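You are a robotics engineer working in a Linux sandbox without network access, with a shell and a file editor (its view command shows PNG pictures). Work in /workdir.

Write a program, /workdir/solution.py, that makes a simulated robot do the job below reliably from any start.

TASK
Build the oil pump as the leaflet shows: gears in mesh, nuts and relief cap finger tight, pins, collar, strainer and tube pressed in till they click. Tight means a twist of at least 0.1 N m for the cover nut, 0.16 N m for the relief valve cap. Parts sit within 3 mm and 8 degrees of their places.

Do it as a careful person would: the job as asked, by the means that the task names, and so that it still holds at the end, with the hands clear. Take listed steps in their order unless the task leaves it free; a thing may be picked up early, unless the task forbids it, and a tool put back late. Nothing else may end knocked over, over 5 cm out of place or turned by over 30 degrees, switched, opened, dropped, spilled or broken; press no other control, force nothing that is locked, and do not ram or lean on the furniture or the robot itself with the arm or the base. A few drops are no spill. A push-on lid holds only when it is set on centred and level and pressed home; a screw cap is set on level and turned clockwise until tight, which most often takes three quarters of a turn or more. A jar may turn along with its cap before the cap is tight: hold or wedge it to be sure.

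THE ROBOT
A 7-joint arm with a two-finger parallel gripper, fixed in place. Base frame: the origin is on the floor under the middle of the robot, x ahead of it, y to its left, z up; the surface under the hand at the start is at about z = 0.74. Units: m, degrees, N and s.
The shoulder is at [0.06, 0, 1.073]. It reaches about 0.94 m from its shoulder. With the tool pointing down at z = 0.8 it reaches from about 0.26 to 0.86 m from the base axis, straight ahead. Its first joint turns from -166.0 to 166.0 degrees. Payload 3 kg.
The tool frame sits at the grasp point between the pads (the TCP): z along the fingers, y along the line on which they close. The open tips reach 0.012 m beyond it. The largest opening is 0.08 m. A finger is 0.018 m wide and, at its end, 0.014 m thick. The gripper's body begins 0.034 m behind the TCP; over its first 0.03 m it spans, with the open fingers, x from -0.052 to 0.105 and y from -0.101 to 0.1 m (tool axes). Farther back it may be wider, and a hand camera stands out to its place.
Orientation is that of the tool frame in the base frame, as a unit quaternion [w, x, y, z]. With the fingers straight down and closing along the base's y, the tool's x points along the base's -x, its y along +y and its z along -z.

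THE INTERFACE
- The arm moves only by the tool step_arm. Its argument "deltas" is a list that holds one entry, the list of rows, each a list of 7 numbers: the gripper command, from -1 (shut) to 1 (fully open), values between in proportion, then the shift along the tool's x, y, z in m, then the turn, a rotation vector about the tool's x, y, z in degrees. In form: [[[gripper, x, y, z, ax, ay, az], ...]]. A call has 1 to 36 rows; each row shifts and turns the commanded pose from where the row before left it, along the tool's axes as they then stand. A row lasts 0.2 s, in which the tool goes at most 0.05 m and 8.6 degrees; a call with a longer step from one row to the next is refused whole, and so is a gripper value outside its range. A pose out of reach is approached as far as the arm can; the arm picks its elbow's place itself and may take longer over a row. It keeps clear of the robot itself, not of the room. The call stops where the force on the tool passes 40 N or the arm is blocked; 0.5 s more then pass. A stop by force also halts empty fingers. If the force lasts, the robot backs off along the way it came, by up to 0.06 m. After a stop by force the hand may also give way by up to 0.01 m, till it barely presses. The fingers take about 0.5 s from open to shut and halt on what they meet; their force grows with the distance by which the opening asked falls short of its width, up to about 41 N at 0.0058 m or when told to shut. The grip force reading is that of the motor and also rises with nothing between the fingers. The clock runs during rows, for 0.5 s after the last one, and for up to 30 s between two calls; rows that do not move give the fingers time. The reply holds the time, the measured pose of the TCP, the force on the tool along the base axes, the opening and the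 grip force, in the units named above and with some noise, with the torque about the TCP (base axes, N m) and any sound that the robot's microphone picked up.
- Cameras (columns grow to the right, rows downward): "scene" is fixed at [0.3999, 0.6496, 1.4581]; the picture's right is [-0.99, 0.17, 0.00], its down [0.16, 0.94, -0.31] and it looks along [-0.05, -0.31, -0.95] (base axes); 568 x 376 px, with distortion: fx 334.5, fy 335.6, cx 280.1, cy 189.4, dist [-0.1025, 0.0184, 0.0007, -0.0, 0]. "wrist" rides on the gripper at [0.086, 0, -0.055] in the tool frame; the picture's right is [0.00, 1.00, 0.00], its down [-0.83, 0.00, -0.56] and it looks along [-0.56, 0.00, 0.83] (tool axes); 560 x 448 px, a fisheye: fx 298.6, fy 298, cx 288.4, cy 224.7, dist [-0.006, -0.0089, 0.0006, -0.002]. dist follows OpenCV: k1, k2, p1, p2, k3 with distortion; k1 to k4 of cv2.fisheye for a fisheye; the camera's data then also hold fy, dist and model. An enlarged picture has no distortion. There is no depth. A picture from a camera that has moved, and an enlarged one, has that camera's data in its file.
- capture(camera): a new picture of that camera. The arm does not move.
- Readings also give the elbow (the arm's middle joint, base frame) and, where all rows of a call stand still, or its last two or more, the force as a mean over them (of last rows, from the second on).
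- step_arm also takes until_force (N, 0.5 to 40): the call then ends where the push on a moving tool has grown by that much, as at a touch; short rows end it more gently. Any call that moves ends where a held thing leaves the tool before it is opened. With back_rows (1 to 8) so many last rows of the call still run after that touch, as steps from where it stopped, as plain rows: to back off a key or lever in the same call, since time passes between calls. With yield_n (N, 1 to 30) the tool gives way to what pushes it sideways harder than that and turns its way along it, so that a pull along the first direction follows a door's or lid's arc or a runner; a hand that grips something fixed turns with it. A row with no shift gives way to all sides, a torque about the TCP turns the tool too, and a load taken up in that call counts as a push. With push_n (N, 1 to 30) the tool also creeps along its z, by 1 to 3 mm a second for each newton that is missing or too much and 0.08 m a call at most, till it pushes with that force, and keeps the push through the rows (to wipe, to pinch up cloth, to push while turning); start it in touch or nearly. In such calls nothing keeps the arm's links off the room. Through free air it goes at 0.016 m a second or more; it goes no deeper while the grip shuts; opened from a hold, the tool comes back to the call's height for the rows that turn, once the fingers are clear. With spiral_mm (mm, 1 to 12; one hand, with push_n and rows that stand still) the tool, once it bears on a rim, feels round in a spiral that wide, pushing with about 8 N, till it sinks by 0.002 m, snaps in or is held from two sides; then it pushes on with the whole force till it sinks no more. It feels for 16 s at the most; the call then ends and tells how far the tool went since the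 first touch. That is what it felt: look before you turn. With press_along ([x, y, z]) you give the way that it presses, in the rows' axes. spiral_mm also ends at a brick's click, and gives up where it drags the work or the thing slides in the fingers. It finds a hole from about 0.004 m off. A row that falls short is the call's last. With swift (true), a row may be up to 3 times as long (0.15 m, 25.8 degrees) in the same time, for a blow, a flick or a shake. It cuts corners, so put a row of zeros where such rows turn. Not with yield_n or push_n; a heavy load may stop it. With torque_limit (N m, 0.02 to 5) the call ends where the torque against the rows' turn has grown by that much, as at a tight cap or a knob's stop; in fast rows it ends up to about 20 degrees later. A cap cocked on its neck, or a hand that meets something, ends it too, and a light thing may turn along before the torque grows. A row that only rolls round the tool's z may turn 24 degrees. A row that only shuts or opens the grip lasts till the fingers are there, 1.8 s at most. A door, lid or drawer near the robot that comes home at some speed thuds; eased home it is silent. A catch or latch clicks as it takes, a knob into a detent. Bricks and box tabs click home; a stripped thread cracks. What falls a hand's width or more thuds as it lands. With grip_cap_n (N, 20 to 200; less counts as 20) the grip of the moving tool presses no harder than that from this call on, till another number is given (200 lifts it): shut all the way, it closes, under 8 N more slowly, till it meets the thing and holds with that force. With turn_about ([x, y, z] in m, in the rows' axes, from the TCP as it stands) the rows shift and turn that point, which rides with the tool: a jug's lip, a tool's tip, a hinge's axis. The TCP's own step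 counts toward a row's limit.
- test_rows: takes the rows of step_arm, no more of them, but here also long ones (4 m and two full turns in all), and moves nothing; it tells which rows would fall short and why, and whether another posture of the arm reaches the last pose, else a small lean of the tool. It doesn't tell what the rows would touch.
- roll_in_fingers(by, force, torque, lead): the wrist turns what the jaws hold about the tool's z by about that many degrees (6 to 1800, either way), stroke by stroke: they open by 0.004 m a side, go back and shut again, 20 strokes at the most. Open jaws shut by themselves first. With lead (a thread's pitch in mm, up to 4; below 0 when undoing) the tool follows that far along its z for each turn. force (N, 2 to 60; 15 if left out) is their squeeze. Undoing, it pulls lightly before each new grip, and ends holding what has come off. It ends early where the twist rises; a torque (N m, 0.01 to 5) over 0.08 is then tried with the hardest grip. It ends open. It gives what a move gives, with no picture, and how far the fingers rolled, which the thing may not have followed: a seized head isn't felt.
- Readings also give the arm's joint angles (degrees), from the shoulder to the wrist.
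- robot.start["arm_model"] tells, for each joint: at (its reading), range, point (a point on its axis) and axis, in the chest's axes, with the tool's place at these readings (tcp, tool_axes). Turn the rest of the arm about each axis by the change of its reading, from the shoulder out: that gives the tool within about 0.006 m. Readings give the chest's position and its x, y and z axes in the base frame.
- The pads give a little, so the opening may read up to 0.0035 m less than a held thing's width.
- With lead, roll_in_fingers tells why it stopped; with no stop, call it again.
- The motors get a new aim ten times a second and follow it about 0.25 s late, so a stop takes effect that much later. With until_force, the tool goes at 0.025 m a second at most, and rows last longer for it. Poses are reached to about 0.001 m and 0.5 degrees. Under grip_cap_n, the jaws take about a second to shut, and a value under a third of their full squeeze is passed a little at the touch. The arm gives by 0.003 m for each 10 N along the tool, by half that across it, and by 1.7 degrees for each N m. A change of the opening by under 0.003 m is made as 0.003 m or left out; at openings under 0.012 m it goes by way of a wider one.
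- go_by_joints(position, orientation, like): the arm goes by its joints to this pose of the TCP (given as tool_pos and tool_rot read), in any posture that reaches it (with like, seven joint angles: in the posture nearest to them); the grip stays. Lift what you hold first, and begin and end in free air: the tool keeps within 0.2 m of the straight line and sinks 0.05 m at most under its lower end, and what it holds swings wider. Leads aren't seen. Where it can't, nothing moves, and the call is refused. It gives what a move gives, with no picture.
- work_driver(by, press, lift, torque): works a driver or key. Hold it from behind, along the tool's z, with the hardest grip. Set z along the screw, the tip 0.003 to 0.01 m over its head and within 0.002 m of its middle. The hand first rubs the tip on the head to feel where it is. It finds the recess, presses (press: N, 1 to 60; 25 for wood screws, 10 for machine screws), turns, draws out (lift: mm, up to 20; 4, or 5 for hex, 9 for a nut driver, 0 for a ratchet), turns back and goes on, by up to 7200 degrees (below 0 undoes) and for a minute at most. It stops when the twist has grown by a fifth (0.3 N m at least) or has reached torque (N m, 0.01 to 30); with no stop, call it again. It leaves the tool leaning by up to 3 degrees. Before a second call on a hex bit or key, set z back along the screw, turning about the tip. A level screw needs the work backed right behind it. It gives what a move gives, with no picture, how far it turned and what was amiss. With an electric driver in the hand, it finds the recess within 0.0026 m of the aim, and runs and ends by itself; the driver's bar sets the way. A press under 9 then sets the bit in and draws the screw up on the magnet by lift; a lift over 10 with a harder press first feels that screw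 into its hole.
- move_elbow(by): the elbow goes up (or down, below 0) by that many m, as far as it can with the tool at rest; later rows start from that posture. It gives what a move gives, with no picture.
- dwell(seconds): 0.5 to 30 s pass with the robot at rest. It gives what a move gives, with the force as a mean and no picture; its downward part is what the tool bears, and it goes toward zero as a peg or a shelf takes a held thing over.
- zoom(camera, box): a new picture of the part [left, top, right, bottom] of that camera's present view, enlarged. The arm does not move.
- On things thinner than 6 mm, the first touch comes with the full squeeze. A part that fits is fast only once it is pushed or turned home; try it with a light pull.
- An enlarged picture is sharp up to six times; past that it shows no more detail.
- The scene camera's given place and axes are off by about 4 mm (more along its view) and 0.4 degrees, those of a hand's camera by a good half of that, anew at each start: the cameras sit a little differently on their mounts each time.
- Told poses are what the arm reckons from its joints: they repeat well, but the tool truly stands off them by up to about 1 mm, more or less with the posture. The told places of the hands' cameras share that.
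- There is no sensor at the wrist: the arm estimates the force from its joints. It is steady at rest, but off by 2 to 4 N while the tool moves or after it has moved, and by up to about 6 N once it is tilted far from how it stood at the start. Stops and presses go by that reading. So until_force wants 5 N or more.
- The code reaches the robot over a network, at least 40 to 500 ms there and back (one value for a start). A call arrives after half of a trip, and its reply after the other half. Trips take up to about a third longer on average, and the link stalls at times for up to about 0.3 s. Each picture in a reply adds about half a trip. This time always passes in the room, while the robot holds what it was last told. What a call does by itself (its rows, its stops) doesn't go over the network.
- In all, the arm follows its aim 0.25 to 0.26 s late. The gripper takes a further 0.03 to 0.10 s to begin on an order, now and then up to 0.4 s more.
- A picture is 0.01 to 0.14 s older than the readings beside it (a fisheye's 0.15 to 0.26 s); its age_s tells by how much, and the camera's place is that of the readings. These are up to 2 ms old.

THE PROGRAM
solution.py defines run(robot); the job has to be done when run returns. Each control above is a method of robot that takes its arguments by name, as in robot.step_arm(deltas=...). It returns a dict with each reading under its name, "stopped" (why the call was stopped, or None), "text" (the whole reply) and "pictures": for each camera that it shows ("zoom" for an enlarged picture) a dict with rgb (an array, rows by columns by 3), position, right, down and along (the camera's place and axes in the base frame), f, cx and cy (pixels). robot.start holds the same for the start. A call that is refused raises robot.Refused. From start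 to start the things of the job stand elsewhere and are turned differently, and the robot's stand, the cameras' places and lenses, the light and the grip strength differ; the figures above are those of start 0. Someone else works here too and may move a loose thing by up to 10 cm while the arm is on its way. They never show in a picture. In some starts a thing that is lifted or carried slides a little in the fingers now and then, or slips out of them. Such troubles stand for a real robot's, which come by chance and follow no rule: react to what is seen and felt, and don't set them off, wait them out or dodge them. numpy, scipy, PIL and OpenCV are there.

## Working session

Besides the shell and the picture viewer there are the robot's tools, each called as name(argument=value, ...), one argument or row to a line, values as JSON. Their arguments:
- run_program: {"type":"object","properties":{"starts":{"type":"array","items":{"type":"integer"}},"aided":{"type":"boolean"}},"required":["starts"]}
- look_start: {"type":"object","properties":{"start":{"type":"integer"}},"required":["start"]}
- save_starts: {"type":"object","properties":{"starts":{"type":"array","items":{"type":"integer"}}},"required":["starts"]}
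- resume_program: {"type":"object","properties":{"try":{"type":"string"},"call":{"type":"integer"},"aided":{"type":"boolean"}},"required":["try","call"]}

Start 0 reads:
time_s: 0.0
tool_pos: [0.1326, 0.4923, 1.0217]
tool_rot: [0.0, 0.0, 1.0, 0.0]
ft_force: [0.0, 0.0, 0.0]
ft_torque: [0.0, 0.0, 0.0]
opening: 0.08
grip_force: 0.1
joint angles: [77.7, -5.2, 3.8, 132.3, 0.5, 52.8, 81.2]
elbow: [0.0659, 0.0542, 1.395]
chest position: [-0.0001, -0.0001, 1.073]
chest axes: [[1.0, 0.0, 0.0], [0.0, 1.0, 0.0], [0.0, 0.0, 1.0]]
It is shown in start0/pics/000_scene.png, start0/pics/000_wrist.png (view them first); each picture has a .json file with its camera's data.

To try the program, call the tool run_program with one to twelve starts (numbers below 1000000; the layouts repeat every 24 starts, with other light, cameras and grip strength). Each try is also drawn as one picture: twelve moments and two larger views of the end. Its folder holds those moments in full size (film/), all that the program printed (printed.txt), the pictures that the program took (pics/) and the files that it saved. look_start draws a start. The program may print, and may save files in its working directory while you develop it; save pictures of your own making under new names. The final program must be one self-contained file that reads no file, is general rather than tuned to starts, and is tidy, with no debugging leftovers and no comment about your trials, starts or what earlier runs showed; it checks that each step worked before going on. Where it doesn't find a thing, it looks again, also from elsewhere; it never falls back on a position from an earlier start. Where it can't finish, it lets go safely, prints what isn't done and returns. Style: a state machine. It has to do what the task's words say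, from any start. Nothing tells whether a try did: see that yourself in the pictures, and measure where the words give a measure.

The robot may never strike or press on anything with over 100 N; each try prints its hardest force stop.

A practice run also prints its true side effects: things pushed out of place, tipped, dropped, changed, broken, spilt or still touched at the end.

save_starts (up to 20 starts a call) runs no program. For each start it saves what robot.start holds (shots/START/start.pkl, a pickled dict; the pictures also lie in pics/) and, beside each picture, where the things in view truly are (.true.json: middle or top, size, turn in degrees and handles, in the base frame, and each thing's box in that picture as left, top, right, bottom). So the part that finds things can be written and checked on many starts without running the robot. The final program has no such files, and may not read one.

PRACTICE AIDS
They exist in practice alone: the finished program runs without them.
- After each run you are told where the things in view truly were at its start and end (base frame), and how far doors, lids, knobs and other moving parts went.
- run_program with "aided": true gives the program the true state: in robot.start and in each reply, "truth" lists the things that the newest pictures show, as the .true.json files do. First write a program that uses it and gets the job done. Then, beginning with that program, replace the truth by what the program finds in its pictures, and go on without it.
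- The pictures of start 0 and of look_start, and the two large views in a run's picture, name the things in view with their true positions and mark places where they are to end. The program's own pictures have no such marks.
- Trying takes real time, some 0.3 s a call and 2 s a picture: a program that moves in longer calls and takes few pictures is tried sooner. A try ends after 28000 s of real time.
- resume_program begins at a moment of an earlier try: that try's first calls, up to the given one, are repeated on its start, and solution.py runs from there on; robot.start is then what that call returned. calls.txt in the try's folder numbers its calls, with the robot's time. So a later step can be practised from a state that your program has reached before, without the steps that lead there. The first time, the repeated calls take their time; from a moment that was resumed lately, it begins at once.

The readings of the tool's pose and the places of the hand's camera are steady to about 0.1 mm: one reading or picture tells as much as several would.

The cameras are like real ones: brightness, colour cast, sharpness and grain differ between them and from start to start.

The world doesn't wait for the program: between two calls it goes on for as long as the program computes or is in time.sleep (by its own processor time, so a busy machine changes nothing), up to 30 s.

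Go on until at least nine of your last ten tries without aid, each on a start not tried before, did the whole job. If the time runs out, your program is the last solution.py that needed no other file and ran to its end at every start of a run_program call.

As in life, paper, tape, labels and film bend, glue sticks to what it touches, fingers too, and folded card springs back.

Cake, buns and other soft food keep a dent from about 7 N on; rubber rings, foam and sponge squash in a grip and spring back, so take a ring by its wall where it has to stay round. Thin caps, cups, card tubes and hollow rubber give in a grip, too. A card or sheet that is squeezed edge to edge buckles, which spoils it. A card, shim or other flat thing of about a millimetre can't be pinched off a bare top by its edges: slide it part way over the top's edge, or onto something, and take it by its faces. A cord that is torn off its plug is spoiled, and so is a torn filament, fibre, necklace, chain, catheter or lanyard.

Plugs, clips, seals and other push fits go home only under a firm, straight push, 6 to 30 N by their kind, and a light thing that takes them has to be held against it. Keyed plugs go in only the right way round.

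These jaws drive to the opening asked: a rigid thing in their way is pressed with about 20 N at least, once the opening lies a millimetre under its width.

```bash
cd /workdir; ls -laR . | head -50; cat start0/pics/*.json; nproc; free -g; python3 -V; pip list 2>/dev/null
```

```text
.:
total 16
drwxr-xr-x  4 agent agent 4096 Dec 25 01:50 .
drwxr-xr-x 22 root  root  4096 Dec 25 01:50 ..
drwxr-xr-x  2 agent agent 4096 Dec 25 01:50 pics
drwxr-xr-x  3 agent agent 4096 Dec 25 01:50 start0

./pics:
total 8
drwxr-xr-x 2 agent agent 4096 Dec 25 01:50 .
drwxr-xr-x 4 agent agent 4096 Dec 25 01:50 ..

./start0:
total 12
drwxr-xr-x 3 agent agent 4096 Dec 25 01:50 .
drwxr-xr-x 4 agent agent 4096 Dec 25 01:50 ..
drwxr-xr-x 2 agent agent 4096 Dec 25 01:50 pics

./start0/pics:
total 640
drwxr-xr-x 2 agent agent   4096 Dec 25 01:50 .
drwxr-xr-x 3 agent agent   4096 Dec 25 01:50 ..
-rw-r--r-- 1 agent agent    273 Jan  1  1970 000_scene.json
-rw-r--r-- 1 agent agent 320284 Jan  1  1970 000_scene.png
-rw-r--r-- 1 agent agent    270 Jan  1  1970 000_wrist.json
-rw-r--r-- 1 agent agent 312718 Jan  1  1970 000_wrist.png
{"position": [0.3999, 0.6496, 1.4581], "right": [-0.9853, 0.171, 0.0], "down": [0.1625, 0.9364, -0.3109], "along": [-0.0532, -0.3063, -0.9504], "f": 334.5, "cx": 280.1, "cy": 189.4, "fy": 335.6, "dist": [-0.1025, 0.0184, 0.0007, -0.0, 0], "model": "radial", "age_s": 0.059}{"position": [0.0468, 0.4928, 1.0767], "right": [0.0002, 1.0, -0.0002], "down": [0.8271, -0.0, 0.5621], "along": [0.5621, -0.0003, -0.8271], "f": 298.6, "cx": 288.4, "cy": 224.7, "fy": 298.0, "dist": [-0.006, -0.0089, 0.0006, -0.002], "model": "fisheye", "age_s": 0.199}2
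               total        used        free      shared  buff/cache   available
Mem:               3           0           3           0           0           3
Swap:              0           0           0
Python 3.13.15
```

View /workdir/start0/pics/000_scene.png

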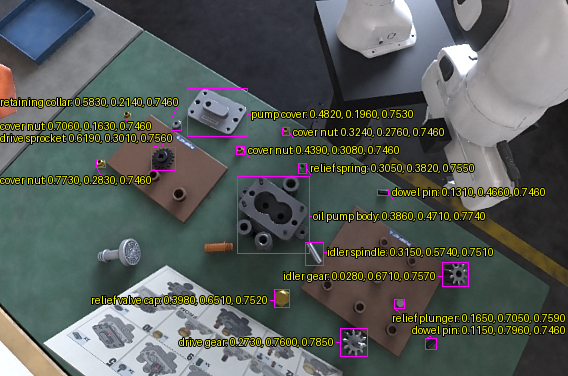

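View /workdir/start0/pics/000_wrist.png

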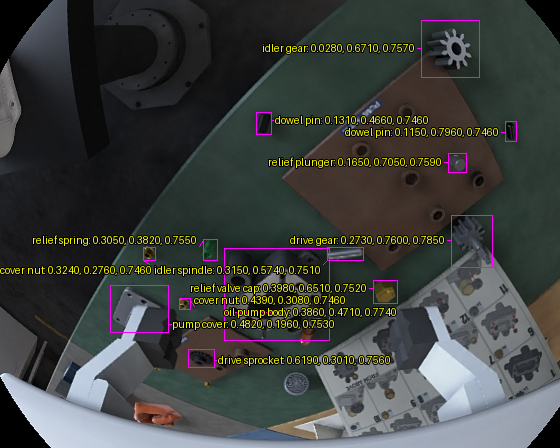

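save_starts(
  starts=[0,1,2,3,4,5,6,7,8,9,10,11],
)

```text
shots/0: start.pkl, pics/000_scene.true.json, pics/000_wrist.true.json
shots/1: start.pkl, pics/000_scene.true.json, pics/000_wrist.true.json
shots/2: start.pkl, pics/000_scene.true.json, pics/000_wrist.true.json
shots/3: start.pkl, pics/000_scene.true.json, pics/000_wrist.true.json
shots/4: start.pkl, pics/000_scene.true.json, pics/000_wrist.true.json
shots/5: start.pkl, pics/000_scene.true.json, pics/000_wrist.true.json
shots/6: start.pkl, pics/000_scene.true.json, pics/000_wrist.true.json
shots/7: start.pkl, pics/000_scene.true.json, pics/000_wrist.true.json
shots/8: start.pkl, pics/000_scene.true.json, pics/000_wrist.true.json
shots/9: start.pkl, pics/000_scene.true.json, pics/000_wrist.true.json
shots/10: start.pkl, pics/000_scene.true.json, pics/000_wrist.true.json
shots/11: start.pkl, pics/000_scene.true.json, pics/000_wrist.true.json
```

look_start(
  start=1,
)

```text
time_s: 0.0
tool_pos: [0.0688, 0.4674, 1.0154]
tool_rot: [0.0, 0.0, 1.0, 0.001]
ft_force: [0.0, 0.0, 0.0]
ft_torque: [0.0, 0.0, 0.0]
opening: 0.0799
grip_force: 0.1
joint angles: [65.9, -10.5, 22.6, 138.4, 5.1, 51.4, 85.0]
elbow: [0.0381, 0.029, 1.3981]
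chest position: [0.0, 0.0, 1.073]
chest axes: [[1.0, 0.0, 0.0], [0.0, 1.0, 0.0], [0.0, 0.0, 1.0]]
pictures: runs/002_start1/pics/000_scene.png, runs/002_start1/pics/000_wrist.png
```

```bash
cd /workdir; cat shots/0/pics/000_scene.true.json | python3 -m json.tool --compact | sed 's/},{/},\n{/g'; echo; cat shots/0/pics/000_wrist.true.json | head -c 1500; echo; python3 -c "
import pickle
d=pickle.load(open('shots/0/start.pkl','rb'))
for k,v in d.items():
    if k!='pictures': print(k, v)
for k,v in d['pictures'].items():
    print(k,{a:(b if a!='rgb' else b.shape) for a,b in v.items()})
"; ls shots/0/pics; python3 -c "
import numpy,scipy,cv2,PIL;print(numpy.__version__,scipy.__version__,cv2.__version__,PIL.__version__)"; python3 -c "import torch"; python3 -c "import sklearn"; python3 -c "import matplotlib"; python3 -c "import numba"; which gcc g++ cc clang; lscpu | head -30
```

```text
{"time_s":0.0,"things":[{"name":"oil pump body","centre":[0.386,0.471,0.774],"size":[0.176,0.17,0.069],"yaw":-45.0,"tilt":0,"foot_top_z":[0.74,0.809],"box":[237,176,309,253]},
{"name":"idler gear","centre":[0.028,0.671,0.757],"size":[0.048,0.046,0.025],"yaw":-136.0,"tilt":14,"foot_top_z":[0.74,0.775],"box":[442,262,468,286]},
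{"name":"drive gear","centre":[0.273,0.76,0.785],"size":[0.048,0.046,0.09],"yaw":156.0,"tilt":0,"foot_top_z":[0.74,0.83],"box":[340,328,367,356]},
{"name":"pump cover","centre":[0.482,0.196,0.753],"size":[0.132,0.086,0.026],"yaw":143.0,"tilt":0,"foot_top_z":[0.74,0.766],"box":[187,88,247,136]},
{"name":"relief plunger","centre":[0.165,0.705,0.759],"size":[0.016,0.016,0.022],"yaw":20.0,"tilt":0,"foot_top_z":[0.748,0.77],"box":[394,299,404,308]},
{"name":"relief spring","centre":[0.305,0.382,0.755],"size":[0.014,0.014,0.03],"yaw":8.0,"tilt":0,"foot_top_z":[0.74,0.77],"box":[298,163,306,173]},
{"name":"drive sprocket","centre":[0.619,0.301,0.756],"size":[0.053,0.053,0.017],"yaw":72.0,"tilt":0,"foot_top_z":[0.748,0.765],"box":[151,147,175,170]},
{"name":"idler spindle","centre":[0.315,0.574,0.751],"size":[0.014,0.014,0.05],"yaw":-9.0,"tilt":101,"foot_top_z":[0.738,0.765],"box":[305,242,323,265]},
{"name":"dowel pin","centre":[0.115,0.796,0.746],"size":[0.012,0.012,0.022],"yaw":-63.0,"tilt":90,"foot_top_z":[0.74,0.752],"box":[425,338,436,349]},
{"name":"dowel pin","centre":[0.131,0.466,0.746],"size":[0.012,0.012,0.022],"yaw":73.0,"tilt":90,"foot_top_z":[0.74,0.752],"box":[377,189,388,195]},
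{"name":"cover nut","centre":[0.439,0.308,0.746],"size":[0.018,0.018,0.012],"yaw":9.0,"tilt":0,"foot_top_z":[0.74,0.752],"box":[236,146,244,154]},
{"name":"cover nut","centre":[0.773,0.283,0.746],"size":[0.018,0.018,0.012],"yaw":-158.0,"tilt":0,"foot_top_z":[0.74,0.752],"box":[96,159,105,167]},
{"name":"cover nut","centre":[0.706,0.163,0.746],"size":[0.018,0.018,0.012],"yaw":23.0,"tilt":0,"foot_top_z":[0.74,0.752],"box":[123,111,131,119]},
{"name":"cover nut","centre":[0.324,0.276,0.746],"size":[0.018,0.018,0.012],"yaw":-93.0,"tilt":0,"foot_top_z":[0.74,0.752],"box":[282,127,289,135]},
{"name":"relief valve cap","centre":[0.398,0.651,0.752],"size":[0.03,0.035,0.024],"yaw":114.0,"tilt":0,"foot_top_z":[0.74,0.764],"box":[274,289,289,307]},
{"name":"retaining collar","centre":[0.583,0.214,0.746],"size":[0.022,0.022,0.012],"yaw":-13.0,"tilt":0,"foot_top_z":[0.74,0.752],"box":[171,119,181,130]}]}

{"time_s": 0.0, "things": [{"name": "oil pump body", "centre": [0.386, 0.471, 0.774], "size": [0.176, 0.17, 0.069], "yaw": -45.0, "tilt": 0, "foot_top_z": [0.74, 0.809], "box": [224, 248, 329, 340]}, {"name": "idler gear", "centre": [0.028, 0.671, 0.757], "size": [0.048, 0.046, 0.025], "yaw": -136.0, "tilt": 14, "foot_top_z": [0.74, 0.775], "box": [421, 20, 479, 77]}, {"name": "drive gear", "centre": [0.273, 0.76, 0.785], "size": [0.048, 0.046, 0.09], "yaw": 156.0, "tilt": 0, "foot_top_z": [0.74, 0.83], "box": [451, 215, 492, 267]}, {"name": "pump cover", "centre": [0.482, 0.196, 0.753], "size": [0.132, 0.086, 0.026], "yaw": 143.0, "tilt": 0, "foot_top_z": [0.74, 0.766], "box": [110, 285, 168, 332]}, {"name": "relief plunger", "centre": [0.165, 0.705, 0.759], "size": [0.016, 0.016, 0.022], "yaw": 20.0, "tilt": 0, "foot_top_z": [0.748, 0.77], "box": [448, 153, 466, 172]}, {"name": "relief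 spring", "centre": [0.305, 0.382, 0.755], "size": [0.014, 0.014, 0.03], "yaw": 8.0, "tilt": 0, "foot_top_z": [0.74, 0.77], "box": [203, 239, 217, 260]}, {"name": "drive sprocket", "centre": [0.619, 0.301, 0.756], "size": [0.053, 0.053, 0.017], "yaw": 72.0, "tilt": 0, "foot_top_z": [0.748, 0.765], "box": [188, 349, 214, 367]}, {"name": "idler spindle", "centre": [0.315, 0.574, 0.751], "size": [0.014, 0.014, 0.05], "yaw": -9.0, "tilt": 101, "foot_top_z": [0.738, 0.765], "box": [327, 247, 363, 260]}, {"name": "dowel pin", "centre": [0.115, 0.796, 0.746], "size": [0.012, 0.012, 0.022], "yaw": -63
stopped None
text time_s: 0.0
tool_pos: [0.1326, 0.4923, 1.0217]
tool_rot: [0.0, 0.0, 1.0, 0.0]
ft_force: [0.0, 0.0, 0.0]
ft_torque: [0.0, 0.0, 0.0]
opening: 0.08
grip_force: 0.1
joint angles: [77.7, -5.2, 3.8, 132.3, 0.5, 52.8, 81.2]
elbow: [0.0659, 0.0542, 1.395]
chest position: [-0.0001, -0.0001, 1.073]
chest axes: [[1.0, 0.0, 0.0], [0.0, 1.0, 0.0], [0.0, 0.0, 1.0]]
time_s 0.0
tool_pos [0.1326, 0.4923, 1.0217]
tool_rot [0.0, 0.0, 1.0, 0.0]
ft_force [0.0, 0.0, 0.0]
ft_torque [0.0, 0.0, 0.0]
opening 0.08
grip_force 0.1
joint angles [77.7, -5.2, 3.8, 132.3, 0.5, 52.8, 81.2]
elbow [0.0659, 0.0542, 1.395]
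chest position [-0.0001, -0.0001, 1.073]
chest axes [[1.0, 0.0, 0.0], [0.0, 1.0, 0.0], [0.0, 0.0, 1.0]]
arm_model {'at': [77.7, -5.16, 3.85, 132.33, 0.47, 52.84, 81.25], 'range': [[-164.0, 164.0], [-99.0, 99.0], [-164.0, 164.0], [6.0, 174.0], [-164.0, 164.0], [-33.0, 179.0], [-209.0, 119.0]], 'point': [[0.06, 0.0, 0.0], [0.06, 0.0, 0.0], [0.0539, -0.0277, 0.3147], [0.066, 0.0535, 0.3221], [0.1194, 0.4053, 0.1558], [0.1194, 0.4053, 0.1558], [0.1327, 0.4922, 0.0487]], 'axis': [[0.0, 0.0, 1.0], [-0.977, 0.2131, 0.0], [-0.0191, -0.0878, 0.996], [-0.9891, 0.1473, -0.006], [0.121, 0.7875, -0.6044], [-0.9883, 0.1523, 0.0006], [-0.0006, -0.0004, -1.0]], 'slides': [False, False, False, False, False, False, False], 'tcp': [0.1327, 0.4922, -0.0513], 'tool_axes': [[-1.0, 0.0001, 0.0006], [0.0001, 1.0, -0.0004], [-0.0006, -0.0004, -1.0]]}
scene {'position': array([0.3999, 0.6496, 1.4581]), 'right': array([-0.9853,  0.171 ,  0.    ]), 'down': array([ 0.1625,  0.9364, -0.3109]), 'along': array([-0.0532, -0.3063, -0.9504]), 'f': 334.5, 'cx': 280.1, 'cy': 189.4, 'fy': 335.6, 'dist': array([-0.1025,  0.0184,  0.0007, -0.    ,  0.    ]), 'model': 'radial', 'age_s': 0.059, 'rgb': (376, 568, 3)}
wrist {'position': array([0.0468, 0.4928, 1.0767]), 'right': array([ 2.e-04,  1.e+00, -2.e-04]), 'down': array([ 0.8271, -0.    ,  0.5621]), 'along': array([ 5.621e-01, -3.000e-04, -8.271e-01]), 'f': 298.6, 'cx': 288.4, 'cy': 224.7, 'fy': 298.0, 'dist': array([-0.006 , -0.0089,  0.0006, -0.002 ]), 'model': 'fisheye', 'age_s': 0.199, 'rgb': (448, 560, 3)}
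000_scene.json
000_scene.png
000_scene.true.json
000_wrist.json
000_wrist.png
000_wrist.true.json
2.3.5 1.16.1 4.12.0 12.3.0Traceback (most recent call last):
  File "<string>", line 1, in <module>
    import torch
ModuleNotFoundError: No module named 'torch'
Traceback (most recent call last):
  File "<string>", line 1, in <module>
    import sklearn
ModuleNotFoundError: No module named 'sklearn'
Traceback (most recent call last):
  File "<string>", line 1, in <module>
    import matplotlib
ModuleNotFoundError: No module named 'matplotlib'
Traceback (most recent call last):
  File "<string>", line 1, in <module>
    import numba
ModuleNotFoundError: No module named 'numba'
which: no gcc in (/usr/local/sbin:/usr/local/bin:/usr/sbin:/usr/bin:/sbin:/bin)
which: no g++ in (/usr/local/sbin:/usr/local/bin:/usr/sbin:/usr/bin:/sbin:/bin)
which: no cc in (/usr/local/sbin:/usr/local/bin:/usr/sbin:/usr/bin:/sbin:/bin)
which: no clang in (/usr/local/sbin:/usr/local/bin:/usr/sbin:/usr/bin:/sbin:/bin)
bash: lscpu: command not found
```

View /workdir/runs/002_start1/pics/000_scene.png

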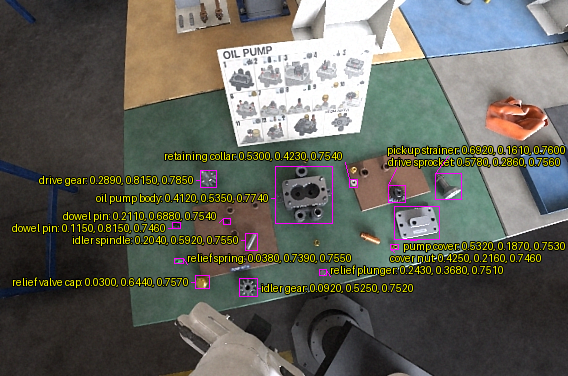

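```bash
cd /workdir; cat > solution.py <<'EOF'
import numpy as np
from PIL import Image
def run(robot):
    boxes=[[215,35,380,150],[215,35,300,95],[290,35,380,95],[220,85,300,150],[290,80,375,145],[265,160,345,225],[340,150,470,255],[165,165,290,300]]
    for i,b in enumerate(boxes):
        r=robot.zoom(camera='scene',box=b)
        p=r['pictures']['zoom']
        print({a:(v if a!='rgb' else v.shape) for a,v in p.items()})
        print(r['text'])
        Image.fromarray(p['rgb']).save(f'z{i}.png')
EOF
```

```text
(no output)
```

run_program(
  starts=[1],
  aided=true,
)

```text
start 1: the program ran to its end; ended at 5 s after 8 calls; force stops 0; side effects: none; picture: runs/003_start1/film.png
truly, at the start (base frame, m): oil pump body middle [0.412, 0.535, 0.774], turned 131.0 degrees; idler gear middle [0.092, 0.525, 0.752], turned -40.0 degrees; drive gear middle [0.289, 0.815, 0.785], turned -156.0 degrees; pump cover middle [0.532, 0.187, 0.753], turned -48.0 degrees; relief plunger middle [0.243, 0.368, 0.751], turned 15.0 degrees; relief spring middle [0.038, 0.739, 0.755], turned 97.0 degrees; drive sprocket middle [0.578, 0.286, 0.756], turned -166.0 degrees; idler spindle middle [0.204, 0.592, 0.755], turned 102.0 degrees; dowel pin middle [0.211, 0.688, 0.754], turned -177.0 degrees; dowel pin middle [0.115, 0.815, 0.746], turned 14.0 degrees; cover nut middle [0.307, 0.425, 0.746], turned 68.0 degrees; cover nut middle [0.425, 0.216, 0.746], turned 156.0 degrees; cover nut middle [0.57, 0.442, 0.754], turned 163.0 degrees; relief valve cap middle [0.03, 0.644, 0.757], turned -28.0 degrees; retaining collar middle [0.53, 0.423, 0.754], turned -161.0 degrees; pickup strainer middle [0.692, 0.161, 0.76], turned 55.0 degrees
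truly, at the end (base frame, m): oil pump body middle [0.412, 0.535, 0.774], turned 131.0 degrees; idler gear middle [0.092, 0.525, 0.752], turned -40.0 degrees; drive gear middle [0.289, 0.815, 0.785], turned -156.0 degrees; pump cover middle [0.532, 0.187, 0.753], turned -48.0 degrees; relief plunger middle [0.243, 0.368, 0.751], turned 15.0 degrees; relief spring middle [0.038, 0.739, 0.755], turned 97.0 degrees; drive sprocket middle [0.578, 0.286, 0.756], turned -166.0 degrees; idler spindle middle [0.204, 0.592, 0.755], turned 102.0 degrees; dowel pin middle [0.211, 0.688, 0.754], turned -177.0 degrees; dowel pin middle [0.115, 0.815, 0.746], turned 14.0 degrees; cover nut middle [0.307, 0.425, 0.746], turned 68.0 degrees; cover nut middle [0.425, 0.216, 0.746], turned 156.0 degrees; cover nut middle [0.57, 0.442, 0.754], turned 163.0 degrees; relief valve cap middle [0.03, 0.644, 0.757], turned -28.0 degrees; retaining collar middle [0.53, 0.423, 0.754], turned -161.0 degrees; pickup strainer middle [0.692, 0.161, 0.76], turned 55.0 degrees
{'position': array([0.2203, 0.5002, 1.458 ]), 'right': array([ 0.5413, -0.8408,  0.    ]), 'down': array([-0.811 , -0.5221, -0.264 ]), 'along': array([ 0.222 ,  0.1429, -0.9645]), 'f': 710.6, 'cx': 226.7, 'cy': 495.4, 'age_s': 0.049, 'rgb': (377, 568, 3)}
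3.01 times; it has an f, cx and cy of its own
{'position': array([0.2203, 0.5002, 1.458 ]), 'right': array([ 0.5413, -0.8408,  0.    ]), 'down': array([-0.811 , -0.5221, -0.264 ]), 'along': array([ 0.222 ,  0.1429, -0.9645]), 'f': 1330.3, 'cx': 419.0, 'cy': 917.5, 'age_s': 0.027, 'rgb': (377, 568, 3)}
5.64 times; it has an f, cx and cy of its own
{'position': array([0.2203, 0.5002, 1.458 ]), 'right': array([ 0.5413, -0.8408,  0.    ]), 'down': array([-0.811 , -0.5221, -0.264 ]), 'along': array([ 0.222 ,  0.1429, -0.9645]), 'f': 1293.6, 'cx': -36.3, 'cy': 902.0, 'age_s': 0.031, 'rgb': (377, 568, 3)}
5.49 times; it has an f, cx and cy of its own
{'position': array([0.2203, 0.5002, 1.458 ]), 'right': array([ 0.5413, -0.8408,  0.    ]), 'down': array([-0.811 , -0.5221, -0.264 ]), 'along': array([ 0.222 ,  0.1429, -0.9645]), 'f': 1313.6, 'cx': 399.4, 'cy': 596.4, 'age_s': 0.042, 'rgb': (377, 568, 3)}
5.57 times; it has an f, cx and cy of its own
{'position': array([0.2203, 0.5002, 1.458 ]), 'right': array([ 0.5413, -0.8408,  0.    ]), 'down': array([-0.811 , -0.5221, -0.264 ]), 'along': array([ 0.222 ,  0.1429, -0.9645]), 'f': 1284.8, 'cx': -12.5, 'cy': 618.9, 'age_s': 0.024, 'rgb': (377, 568, 3)}
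5.45 times; it has an f, cx and cy of its own
{'position': array([0.2203, 0.5002, 1.458 ]), 'right': array([ 0.5413, -0.8408,  0.    ]), 'down': array([-0.811 , -0.5221, -0.264 ]), 'along': array([ 0.222 ,  0.1429, -0.9645]), 'f': 1355.3, 'cx': 138.9, 'cy': 170.2, 'age_s': 0.025, 'rgb': (377, 568, 3)}
5.75 times; it has an f, cx and cy of its own
{'position': array([0.2203, 0.5002, 1.458 ]), 'right': array([ 0.5413, -0.8408,  0.    ]), 'down': array([-0.811 , -0.5221, -0.264 ]), 'along': array([ 0.222 ,  0.1429, -0.9645]), 'f': 787.5, 'cx': -159.0, 'cy': 141.2, 'age_s': 0.026, 'rgb': (377, 568, 3)}
3.34 times; it has an f, cx and cy of its own
{'position': array([0.2203, 0.5002, 1.458 ]), 'right': array([ 0.5413, -0.8408,  0.    ]), 'down': array([-0.811 , -0.5221, -0.264 ]), 'along': array([ 0.222 ,  0.1429, -0.9645]), 'f': 632.0, 'cx': 432.0, 'cy': 66.9, 'age_s': 0.024, 'rgb': (377, 568, 3)}
2.68 times; it has an f, cx and cy of its own
```

```bash
cd /workdir; ls -R runs/003_start1; cat runs/003_start1/calls.txt; python3 -c "
from PIL import Image
d='runs/003_start1/'
import glob
fs=sorted(glob.glob(d+'**/z*.png',recursive=True));print(fs)
im=Image.new('RGB',(1136,754))
for i in range(4): im.paste(Image.open(fs[1+i]),(568*(i%2),377*(i//2)))
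im=im.resize((1704,1131),Image.LANCZOS)
im.save('/tmp/a.png')
im=Image.new('RGB',(1136,754))
for i,k in enumerate([0,5,6,7]): im.paste(Image.open(fs[k]),(568*(i%2),377*(i//2)))
im=im.resize((1704,1131),Image.LANCZOS)
im.save('/tmp/b.png')
"
```

```text
runs/003_start1:
calls.txt
film
film.png
pics
printed.txt
solution.py
z0.png
z1.png
z2.png
z3.png
z4.png
z5.png
z6.png
z7.png

runs/003_start1/film:
00_0s.png
01_0s.png
02_0s.png
03_0s.png
04_0s.png
05_0s.png
06_5s.png
07_5s.png
08_5s.png
09_5s.png
10_5s.png
11_5s.png

runs/003_start1/pics:
000_scene.json
000_scene.png
000_wrist.json
000_wrist.png
001_zoom.json
001_zoom.png
002_zoom.json
002_zoom.png
003_zoom.json
003_zoom.png
004_zoom.json
004_zoom.png
005_zoom.json
005_zoom.png
006_zoom.json
006_zoom.png
007_zoom.json
007_zoom.png
008_zoom.json
008_zoom.png
1 0.2 s zoom
2 0.8 s zoom
3 1.3 s zoom
4 1.9 s zoom
5 2.4 s zoom
6 3.0 s zoom
7 3.6 s zoom
8 4.2 s zoom
['runs/003_start1/z0.png', 'runs/003_start1/z1.png', 'runs/003_start1/z2.png', 'runs/003_start1/z3.png', 'runs/003_start1/z4.png', 'runs/003_start1/z5.png', 'runs/003_start1/z6.png', 'runs/003_start1/z7.png']
```

View /tmp/a.png

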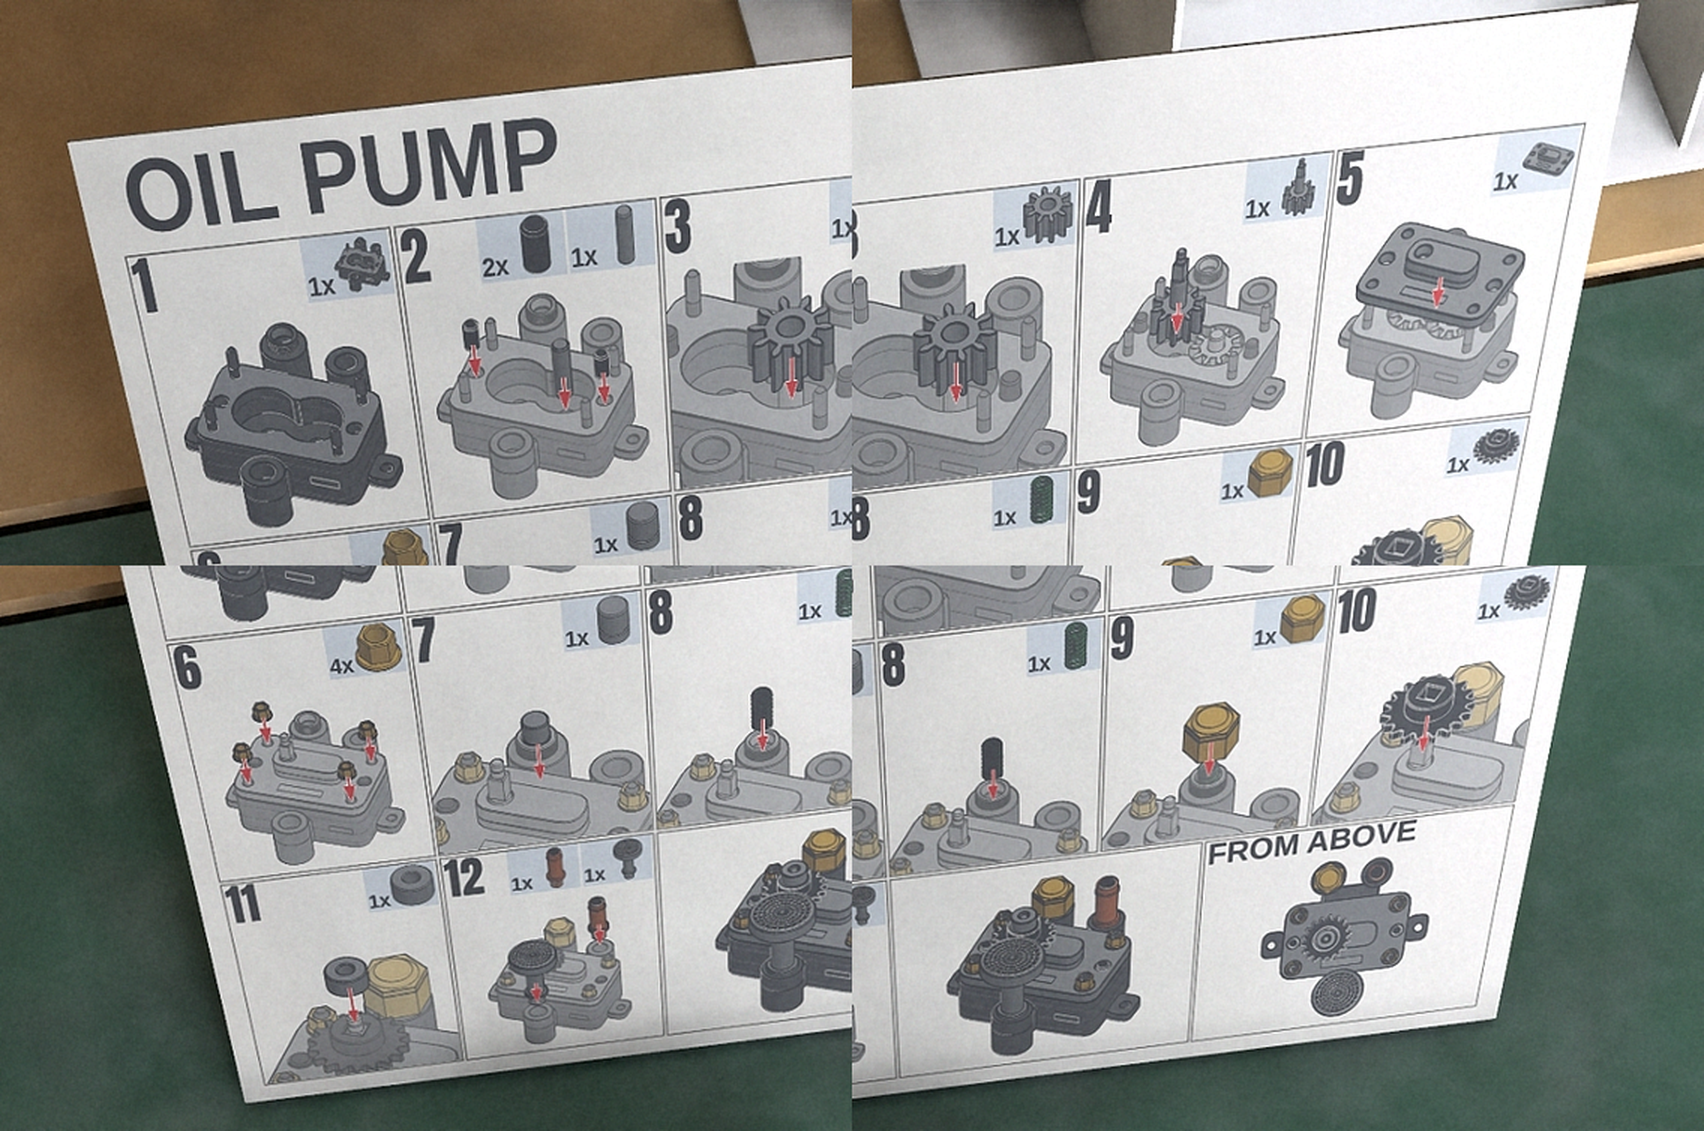

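View /tmp/b.png

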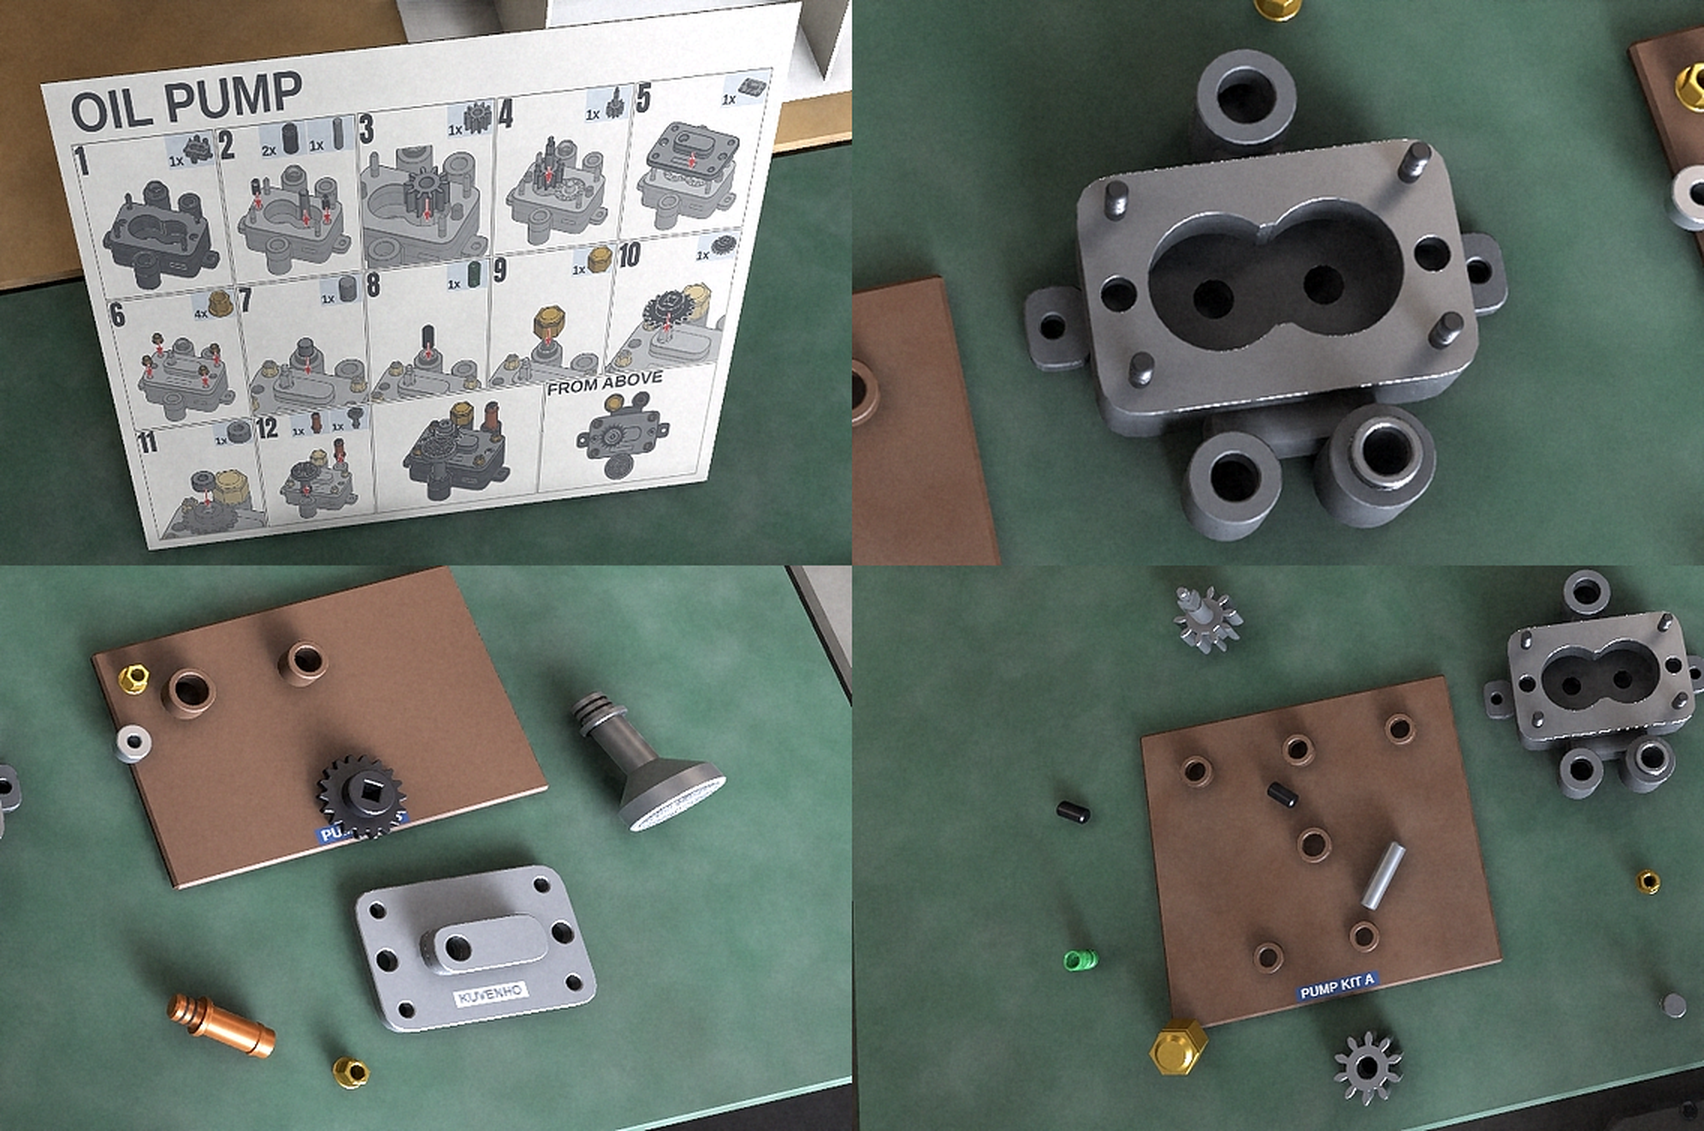

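```bash
cd /workdir; cat > /tmp/t.py <<'EOF'
import json,pickle,collections
rows=collections.defaultdict(list)
for s in range(12):
    d=pickle.load(open(f'shots/{s}/start.pkl','rb'))
    p=d['pictures']['scene'];w=d['pictures']['wrist']
    print(s,d['tool_pos'],d['tool_rot'],p['position'],p['along'],p['f'],p['rgb'].shape,w['f'],w['rgb'].shape,d['chest position'],d['arm_model']['point'][0])
    seen={}
    for c in ('scene','wrist'):
        for t in json.load(open(f'shots/{s}/pics/000_{c}.true.json'))['things']:
            seen[(t['name'],tuple(t['centre']))]=t
    for k,t in seen.items(): rows[k[0]].append((s,t))
for n,l in rows.items():
    print(n,l[0][1]['size'],len(l))
    print('   '+' | '.join(f"{s}: {t['centre'][0]:.2f},{t['centre'][1]:.2f},{t['centre'][2]:.3f} y{t['yaw']:.0f} t{t['tilt']}" for s,t in l))
EOF
python3 /tmp/t.py
```

```text
0 [0.1326, 0.4923, 1.0217] [0.0, 0.0, 1.0, 0.0] [0.3999 0.6496 1.4581] [-0.0532 -0.3063 -0.9504] 334.5 (376, 568, 3) 298.6 (448, 560, 3) [-0.0001, -0.0001, 1.073] [0.06, 0.0, 0.0]
1 [0.0688, 0.4674, 1.0154] [0.0, 0.0, 1.0, 0.001] [0.2203 0.5002 1.458 ] [ 0.222   0.1429 -0.9645] 235.7 (376, 568, 3) 298.6 (448, 560, 3) [0.0, 0.0, 1.073] [0.06, 0.0, 0.0]
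2 [0.4565, 0.0341, 1.1004] [0.0, 0.001, 1.0, 0.0] [0.3998 0.6494 1.4582] [-0.12   -0.5    -0.8577] 241.8 (376, 568, 3) 298.6 (448, 560, 3) [-0.0001, 0.0001, 1.0729] [0.06, 0.0, 0.0]
3 [0.4005, 0.1363, 1.0732] [0.001, -0.001, 1.0, 0.0] [0.2199 0.65   1.298 ] [-0.0103 -0.0053 -0.9999] 225.8 (376, 568, 3) 298.6 (448, 560, 3) [-0.0001, -0.0, 1.073] [0.06, 0.0, 0.0]
4 [0.3919, 0.1216, 1.0489] [0.001, -0.001, 1.0, 0.0] [0.3999 0.4996 1.4581] [-0.1045 -0.3177 -0.9424] 268.7 (376, 568, 3) 298.6 (448, 560, 3) [-0.0001, -0.0001, 1.0729] [0.06, 0.0, 0.0]
5 [0.3596, 0.4284, 1.078] [-0.001, 0.0, 1.0, -0.001] [ 0.4005 -0.6493  1.4584] [ 0.4535  0.5585 -0.6946] 252.6 (376, 568, 3) 298.6 (448, 560, 3) [-0.0002, 0.0001, 1.073] [0.06, 0.0, 0.0]
6 [0.3703, 0.3133, 1.0367] [0.0, 0.0, 1.0, 0.0] [0.0504 0.6496 1.4581] [ 0.2937 -0.3318 -0.8965] 310.6 (376, 568, 3) 298.6 (448, 560, 3) [-0.0002, -0.0001, 1.0728] [0.06, 0.0, 0.0]
7 [0.1995, 0.33, 1.0218] [0.0, 0.0, 1.0, 0.0] [0.3998 0.4995 1.4581] [-0.1972 -0.4019 -0.8942] 231.5 (376, 568, 3) 298.6 (448, 560, 3) [0.0001, -0.0001, 1.0729] [0.06, 0.0, 0.0]
8 [0.1071, 0.4266, 1.0719] [0.0, 0.0, 1.0, 0.0] [0.3999 0.6495 1.4581] [-0.1213 -0.3467 -0.9301] 312.5 (376, 568, 3) 298.6 (448, 560, 3) [-0.0002, -0.0001, 1.073] [0.06, 0.0, 0.0]
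9 [0.2599, 0.4909, 1.0799] [0.0, 0.0, 1.0, 0.0] [ 0.3994 -0.4991  1.4585] [-0.4273  0.6793 -0.5967] 308.8 (376, 568, 3) 298.6 (448, 560, 3) [-0.0001, 0.0001, 1.0731] [0.06, 0.0, 0.0]
10 [0.4819, 0.1293, 1.0074] [0.0, -0.001, 1.0, 0.0] [0.0506 0.6498 1.4582] [ 0.4776 -0.2111 -0.8528] 285.0 (376, 568, 3) 298.6 (448, 560, 3) [0.0, -0.0001, 1.0732] [0.06, 0.0, 0.0]
11 [0.0104, 0.4575, 1.076] [0.0, 0.0, 1.0, 0.0] [ 0.3998 -0.499   1.4585] [-0.1046  0.7992 -0.5919] 324.6 (376, 568, 3) 298.6 (448, 560, 3) [-0.0001, -0.0001, 1.0731] [0.06, 0.0, 0.0]
oil pump body [0.176, 0.17, 0.069] 12
   0: 0.39,0.47,0.774 y-45 t0 | 1: 0.41,0.54,0.774 y131 t0 | 2: 0.53,0.48,0.774 y-65 t0 | 3: 0.39,0.44,0.774 y44 t0 | 4: 0.35,0.47,0.774 y-147 t0 | 5: 0.35,0.57,0.774 y110 t0 | 6: 0.36,0.44,0.774 y-46 t0 | 7: 0.40,0.51,0.774 y-144 t0 | 8: 0.40,0.51,0.774 y122 t0 | 9: 0.46,0.40,0.774 y-45 t0 | 10: 0.40,0.42,0.774 y-146 t0 | 11: 0.44,0.60,0.774 y46 t0
idler gear [0.048, 0.046, 0.025] 12
   0: 0.03,0.67,0.757 y-136 t14 | 1: 0.09,0.53,0.752 y-40 t0 | 2: 0.36,0.56,0.760 y19 t0 | 3: 0.05,0.72,0.752 y111 t0 | 4: 0.19,0.41,0.752 y157 t0 | 5: 0.05,0.63,0.759 y-170 t20 | 6: 0.27,0.82,0.752 y85 t0 | 7: 0.00,0.76,0.752 y-67 t0 | 8: 0.39,0.78,0.752 y38 t0 | 9: 0.36,0.78,0.752 y36 t0 | 10: 0.44,0.66,0.752 y-86 t0 | 11: 0.11,0.57,0.752 y-89 t0
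drive gear [0.048, 0.046, 0.09] 12
   0: 0.27,0.76,0.785 y156 t0 | 1: 0.29,0.81,0.785 y-156 t0 | 2: 0.45,0.70,0.759 y103 t110 | 3: 0.42,0.69,0.785 y101 t0 | 4: 0.04,0.66,0.793 y24 t0 | 5: 0.14,0.59,0.793 y120 t0 | 6: 0.09,0.61,0.793 y-63 t0 | 7: 0.29,0.63,0.793 y154 t0 | 8: 0.15,0.80,0.785 y-75 t0 | 9: 0.25,0.48,0.793 y-133 t0 | 10: 0.40,0.74,0.785 y-110 t0 | 11: 0.34,0.78,0.785 y-171 t0
pump cover [0.132, 0.086, 0.026] 12
   0: 0.48,0.20,0.753 y143 t0 | 1: 0.53,0.19,0.753 y-48 t0 | 2: 0.62,0.13,0.753 y-81 t0 | 3: 0.46,0.23,0.753 y3 t0 | 4: 0.33,0.24,0.753 y137 t0 | 5: 0.40,0.29,0.753 y-118 t0 | 6: 0.46,0.15,0.753 y133 t0 | 7: 0.43,0.20,0.753 y-144 t0 | 8: 0.41,0.24,0.753 y146 t0 | 9: 0.57,0.13,0.753 y163 t0 | 10: 0.51,0.20,0.753 y-48 t0 | 11: 0.49,0.25,0.753 y82 t0
relief plunger [0.016, 0.016, 0.022] 12
   0: 0.17,0.70,0.759 y20 t0 | 1: 0.24,0.37,0.751 y15 t0 | 2: 0.41,0.75,0.751 y-165 t0 | 3: 0.16,0.47,0.751 y52 t0 | 4: 0.12,0.51,0.759 y39 t0 | 5: 0.38,0.74,0.751 y44 t0 | 6: 0.23,0.36,0.751 y45 t0 | 7: 0.10,0.46,0.751 y-125 t0 | 8: 0.14,0.66,0.759 y64 t0 | 9: 0.49,0.61,0.751 y-156 t0 | 10: 0.13,0.71,0.751 y-54 t0 | 11: 0.18,0.75,0.759 y135 t0
relief spring [0.014, 0.014, 0.03] 12
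   0: 0.30,0.38,0.755 y8 t0 | 1: 0.04,0.74,0.755 y97 t0 | 2: 0.45,0.24,0.755 y82 t0 | 3: 0.33,0.72,0.755 y-170 t0 | 4: 0.32,0.74,0.755 y-62 t0 | 5: 0.20,0.70,0.763 y131 t0 | 6: 0.53,0.52,0.755 y110 t0 | 7: 0.23,0.42,0.755 y-122 t0 | 8: 0.17,0.62,0.763 y-5 t0 | 9: 0.42,0.67,0.755 y22 t0 | 10: 0.28,0.32,0.755 y-50 t0 | 11: 0.36,0.44,0.755 y160 t0
drive sprocket [0.053, 0.053, 0.017] 12
   0: 0.62,0.30,0.756 y72 t0 | 1: 0.58,0.29,0.756 y-166 t0 | 2: 0.85,0.34,0.748 y-152 t0 | 3: 0.80,0.42,0.748 y118 t0 | 4: 0.54,0.04,0.748 y144 t0 | 5: 0.67,0.27,0.748 y122 t0 | 6: 0.34,0.27,0.748 y41 t0 | 7: 0.48,0.10,0.748 y-132 t0 | 8: 0.54,0.07,0.748 y-157 t0 | 9: 0.75,0.34,0.748 y-94 t0 | 10: 0.73,0.27,0.756 y-133 t0 | 11: 0.65,0.13,0.748 y-148 t0
idler spindle [0.014, 0.014, 0.05] 12
   0: 0.32,0.57,0.751 y-9 t101 | 1: 0.20,0.59,0.755 y102 t90 | 2: 0.26,0.42,0.747 y73 t90 | 3: 0.31,0.54,0.747 y-63 t90 | 4: 0.33,0.63,0.747 y151 t90 | 5: 0.32,0.77,0.747 y119 t90 | 6: 0.18,0.83,0.747 y15 t90 | 7: 0.17,0.56,0.755 y-1 t90 | 8: 0.21,0.45,0.747 y112 t90 | 9: 0.55,0.52,0.747 y-23 t90 | 10: 0.21,0.39,0.747 y-160 t90 | 11: 0.27,0.83,0.751 y45 t80
dowel pin [0.012, 0.012, 0.022] 24
   0: 0.12,0.80,0.746 y-63 t90 | 0: 0.13,0.47,0.746 y73 t90 | 1: 0.21,0.69,0.754 y-177 t90 | 1: 0.12,0.81,0.746 y14 t90 | 2: 0.18,0.49,0.746 y-14 t90 | 2: 0.16,0.57,0.746 y145 t90 | 3: 0.27,0.49,0.746 y164 t90 | 3: 0.04,0.61,0.746 y-154 t90 | 4: 0.38,0.71,0.746 y-166 t90 | 4: 0.09,0.40,0.746 y-35 t90 | 5: 0.13,0.77,0.754 y-28 t90 | 5: 0.10,0.84,0.754 y-57 t90 | 6: 0.15,0.49,0.754 y137 t90 | 6: 0.26,0.28,0.746 y-116 t90 | 7: 0.23,0.77,0.746 y-122 t90 | 7: 0.12,0.41,0.746 y-76 t90 | 8: 0.38,0.71,0.746 y117 t90 | 8: 0.01,0.60,0.746 y-117 t90 | 9: 0.27,0.35,0.746 y127 t90 | 9: 0.14,0.45,0.746 y-146 t90 | 10: 0.50,0.54,0.746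 y171 t90 | 10: 0.33,0.28,0.746 y160 t90 | 11: 0.24,0.55,0.746 y-53 t90 | 11: 0.29,0.64,0.754 y32 t90
cover nut [0.018, 0.018, 0.012] 44
   0: 0.44,0.31,0.746 y9 t0 | 0: 0.77,0.28,0.746 y-158 t0 | 0: 0.71,0.16,0.746 y23 t0 | 0: 0.32,0.28,0.746 y-93 t0 | 1: 0.31,0.42,0.746 y68 t0 | 1: 0.42,0.22,0.746 y156 t0 | 1: 0.57,0.44,0.754 y163 t0 | 2: 0.79,0.26,0.754 y115 t0 | 2: 0.38,0.42,0.746 y82 t0 | 2: 0.51,0.25,0.746 y-128 t0 | 2: 0.75,0.09,0.746 y138 t0 | 3: 0.59,0.29,0.754 y33 t0 | 3: 0.62,0.38,0.754 y31 t0 | 3: 0.71,0.53,0.746 y124 t0 | 3: 0.68,0.32,0.754 y148 t0 | 4: 0.25,0.35,0.746 y-174 t0 | 4: 0.51,0.18,0.746 y110 t0 | 4: 0.65,0.39,0.746 y-32 t0 | 4: 0.65,0.12,0.746 y-55 t0 | 5: 0.26,0.44,0.746 y-33 t0 | 5: 0.69,0.36,0.750 y-127 t38 | 5: 0.21,0.41,0.746 y-60 t0 | 5: 0.60,0.21,0.746 y-138 t0 | 6: 0.28,0.52,0.746 y112 t0 | 6: 0.51,0.22,0.746 y178 t0 | 6: 0.59,0.23,0.754 y-14 t0 | 6: 0.73,0.21,0.746 y-91 t0 | 7: 0.38,0.28,0.746 y9 t0 | 7: 0.33,0.38,0.746 y66 t0 | 7: 0.63,0.42,0.746 y-25 t0 | 8: 0.60,0.42,0.746 y176 t0 | 8: 0.26,0.27,0.746 y-11 t0 | 8: 0.30,0.33,0.746 y35 t0 | 8: 0.71,0.32,0.746 y115 t0 | 9: 0.69,0.42,0.746 y-153 t0 | 9: 0.52,0.29,0.746 y148 t0 | 9: 0.42,0.21,0.746 y-71 t0 | 9: 0.61,0.33,0.754 y154 t0 | 10: 0.58,0.09,0.746 y-105 t0 | 10: 0.76,0.17,0.746 y149 t0 | 10: 0.71,0.05,0.746 y32 t0 | 10: 0.73,0.14,0.746 y-43 t0 | 11: 0.34,0.53,0.746 y-148 t0 | 11: 0.29,0.48,0.746 y88 t0
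relief valve cap [0.03, 0.035, 0.024] 12
   0: 0.40,0.65,0.752 y114 t0 | 1: 0.03,0.64,0.757 y-28 t19 | 2: 0.10,0.64,0.752 y171 t0 | 3: 0.09,0.53,0.752 y95 t0 | 4: 0.21,0.34,0.752 y-46 t0 | 5: 0.19,0.52,0.752 y51 t0 | 6: 0.07,0.48,0.752 y166 t0 | 7: 0.23,0.35,0.752 y87 t0 | 8: -0.01,0.55,0.752 y-89 t0 | 9: 0.33,0.55,0.760 y5 t0 | 10: 0.18,0.80,0.752 y79 t0 | 11: 0.27,0.39,0.752 y-59 t0
retaining collar [0.022, 0.022, 0.012] 12
   0: 0.58,0.21,0.746 y-13 t0 | 1: 0.53,0.42,0.754 y-161 t0 | 2: 0.61,0.35,0.751 y9 t35 | 3: 0.55,0.11,0.746 y-172 t0 | 4: 0.54,0.15,0.746 y-171 t0 | 5: 0.54,0.54,0.746 y-150 t0 | 6: 0.55,0.42,0.754 y-131 t0 | 7: 0.58,0.24,0.754 y-42 t0 | 8: 0.66,0.07,0.746 y120 t0 | 9: 0.48,0.26,0.746 y91 t0 | 10: 0.70,0.35,0.751 y74 t38 | 11: 0.71,0.21,0.746 y52 t0
pickup strainer [0.056, 0.056, 0.083] 3
   1: 0.69,0.16,0.760 y55 t76 | 7: 0.70,0.10,0.760 y82 t76 | 11: 0.40,0.38,0.760 y-175 t76
outlet tube [0.024, 0.024, 0.06] 1
   11: 0.56,0.40,0.759 y64 t94
```

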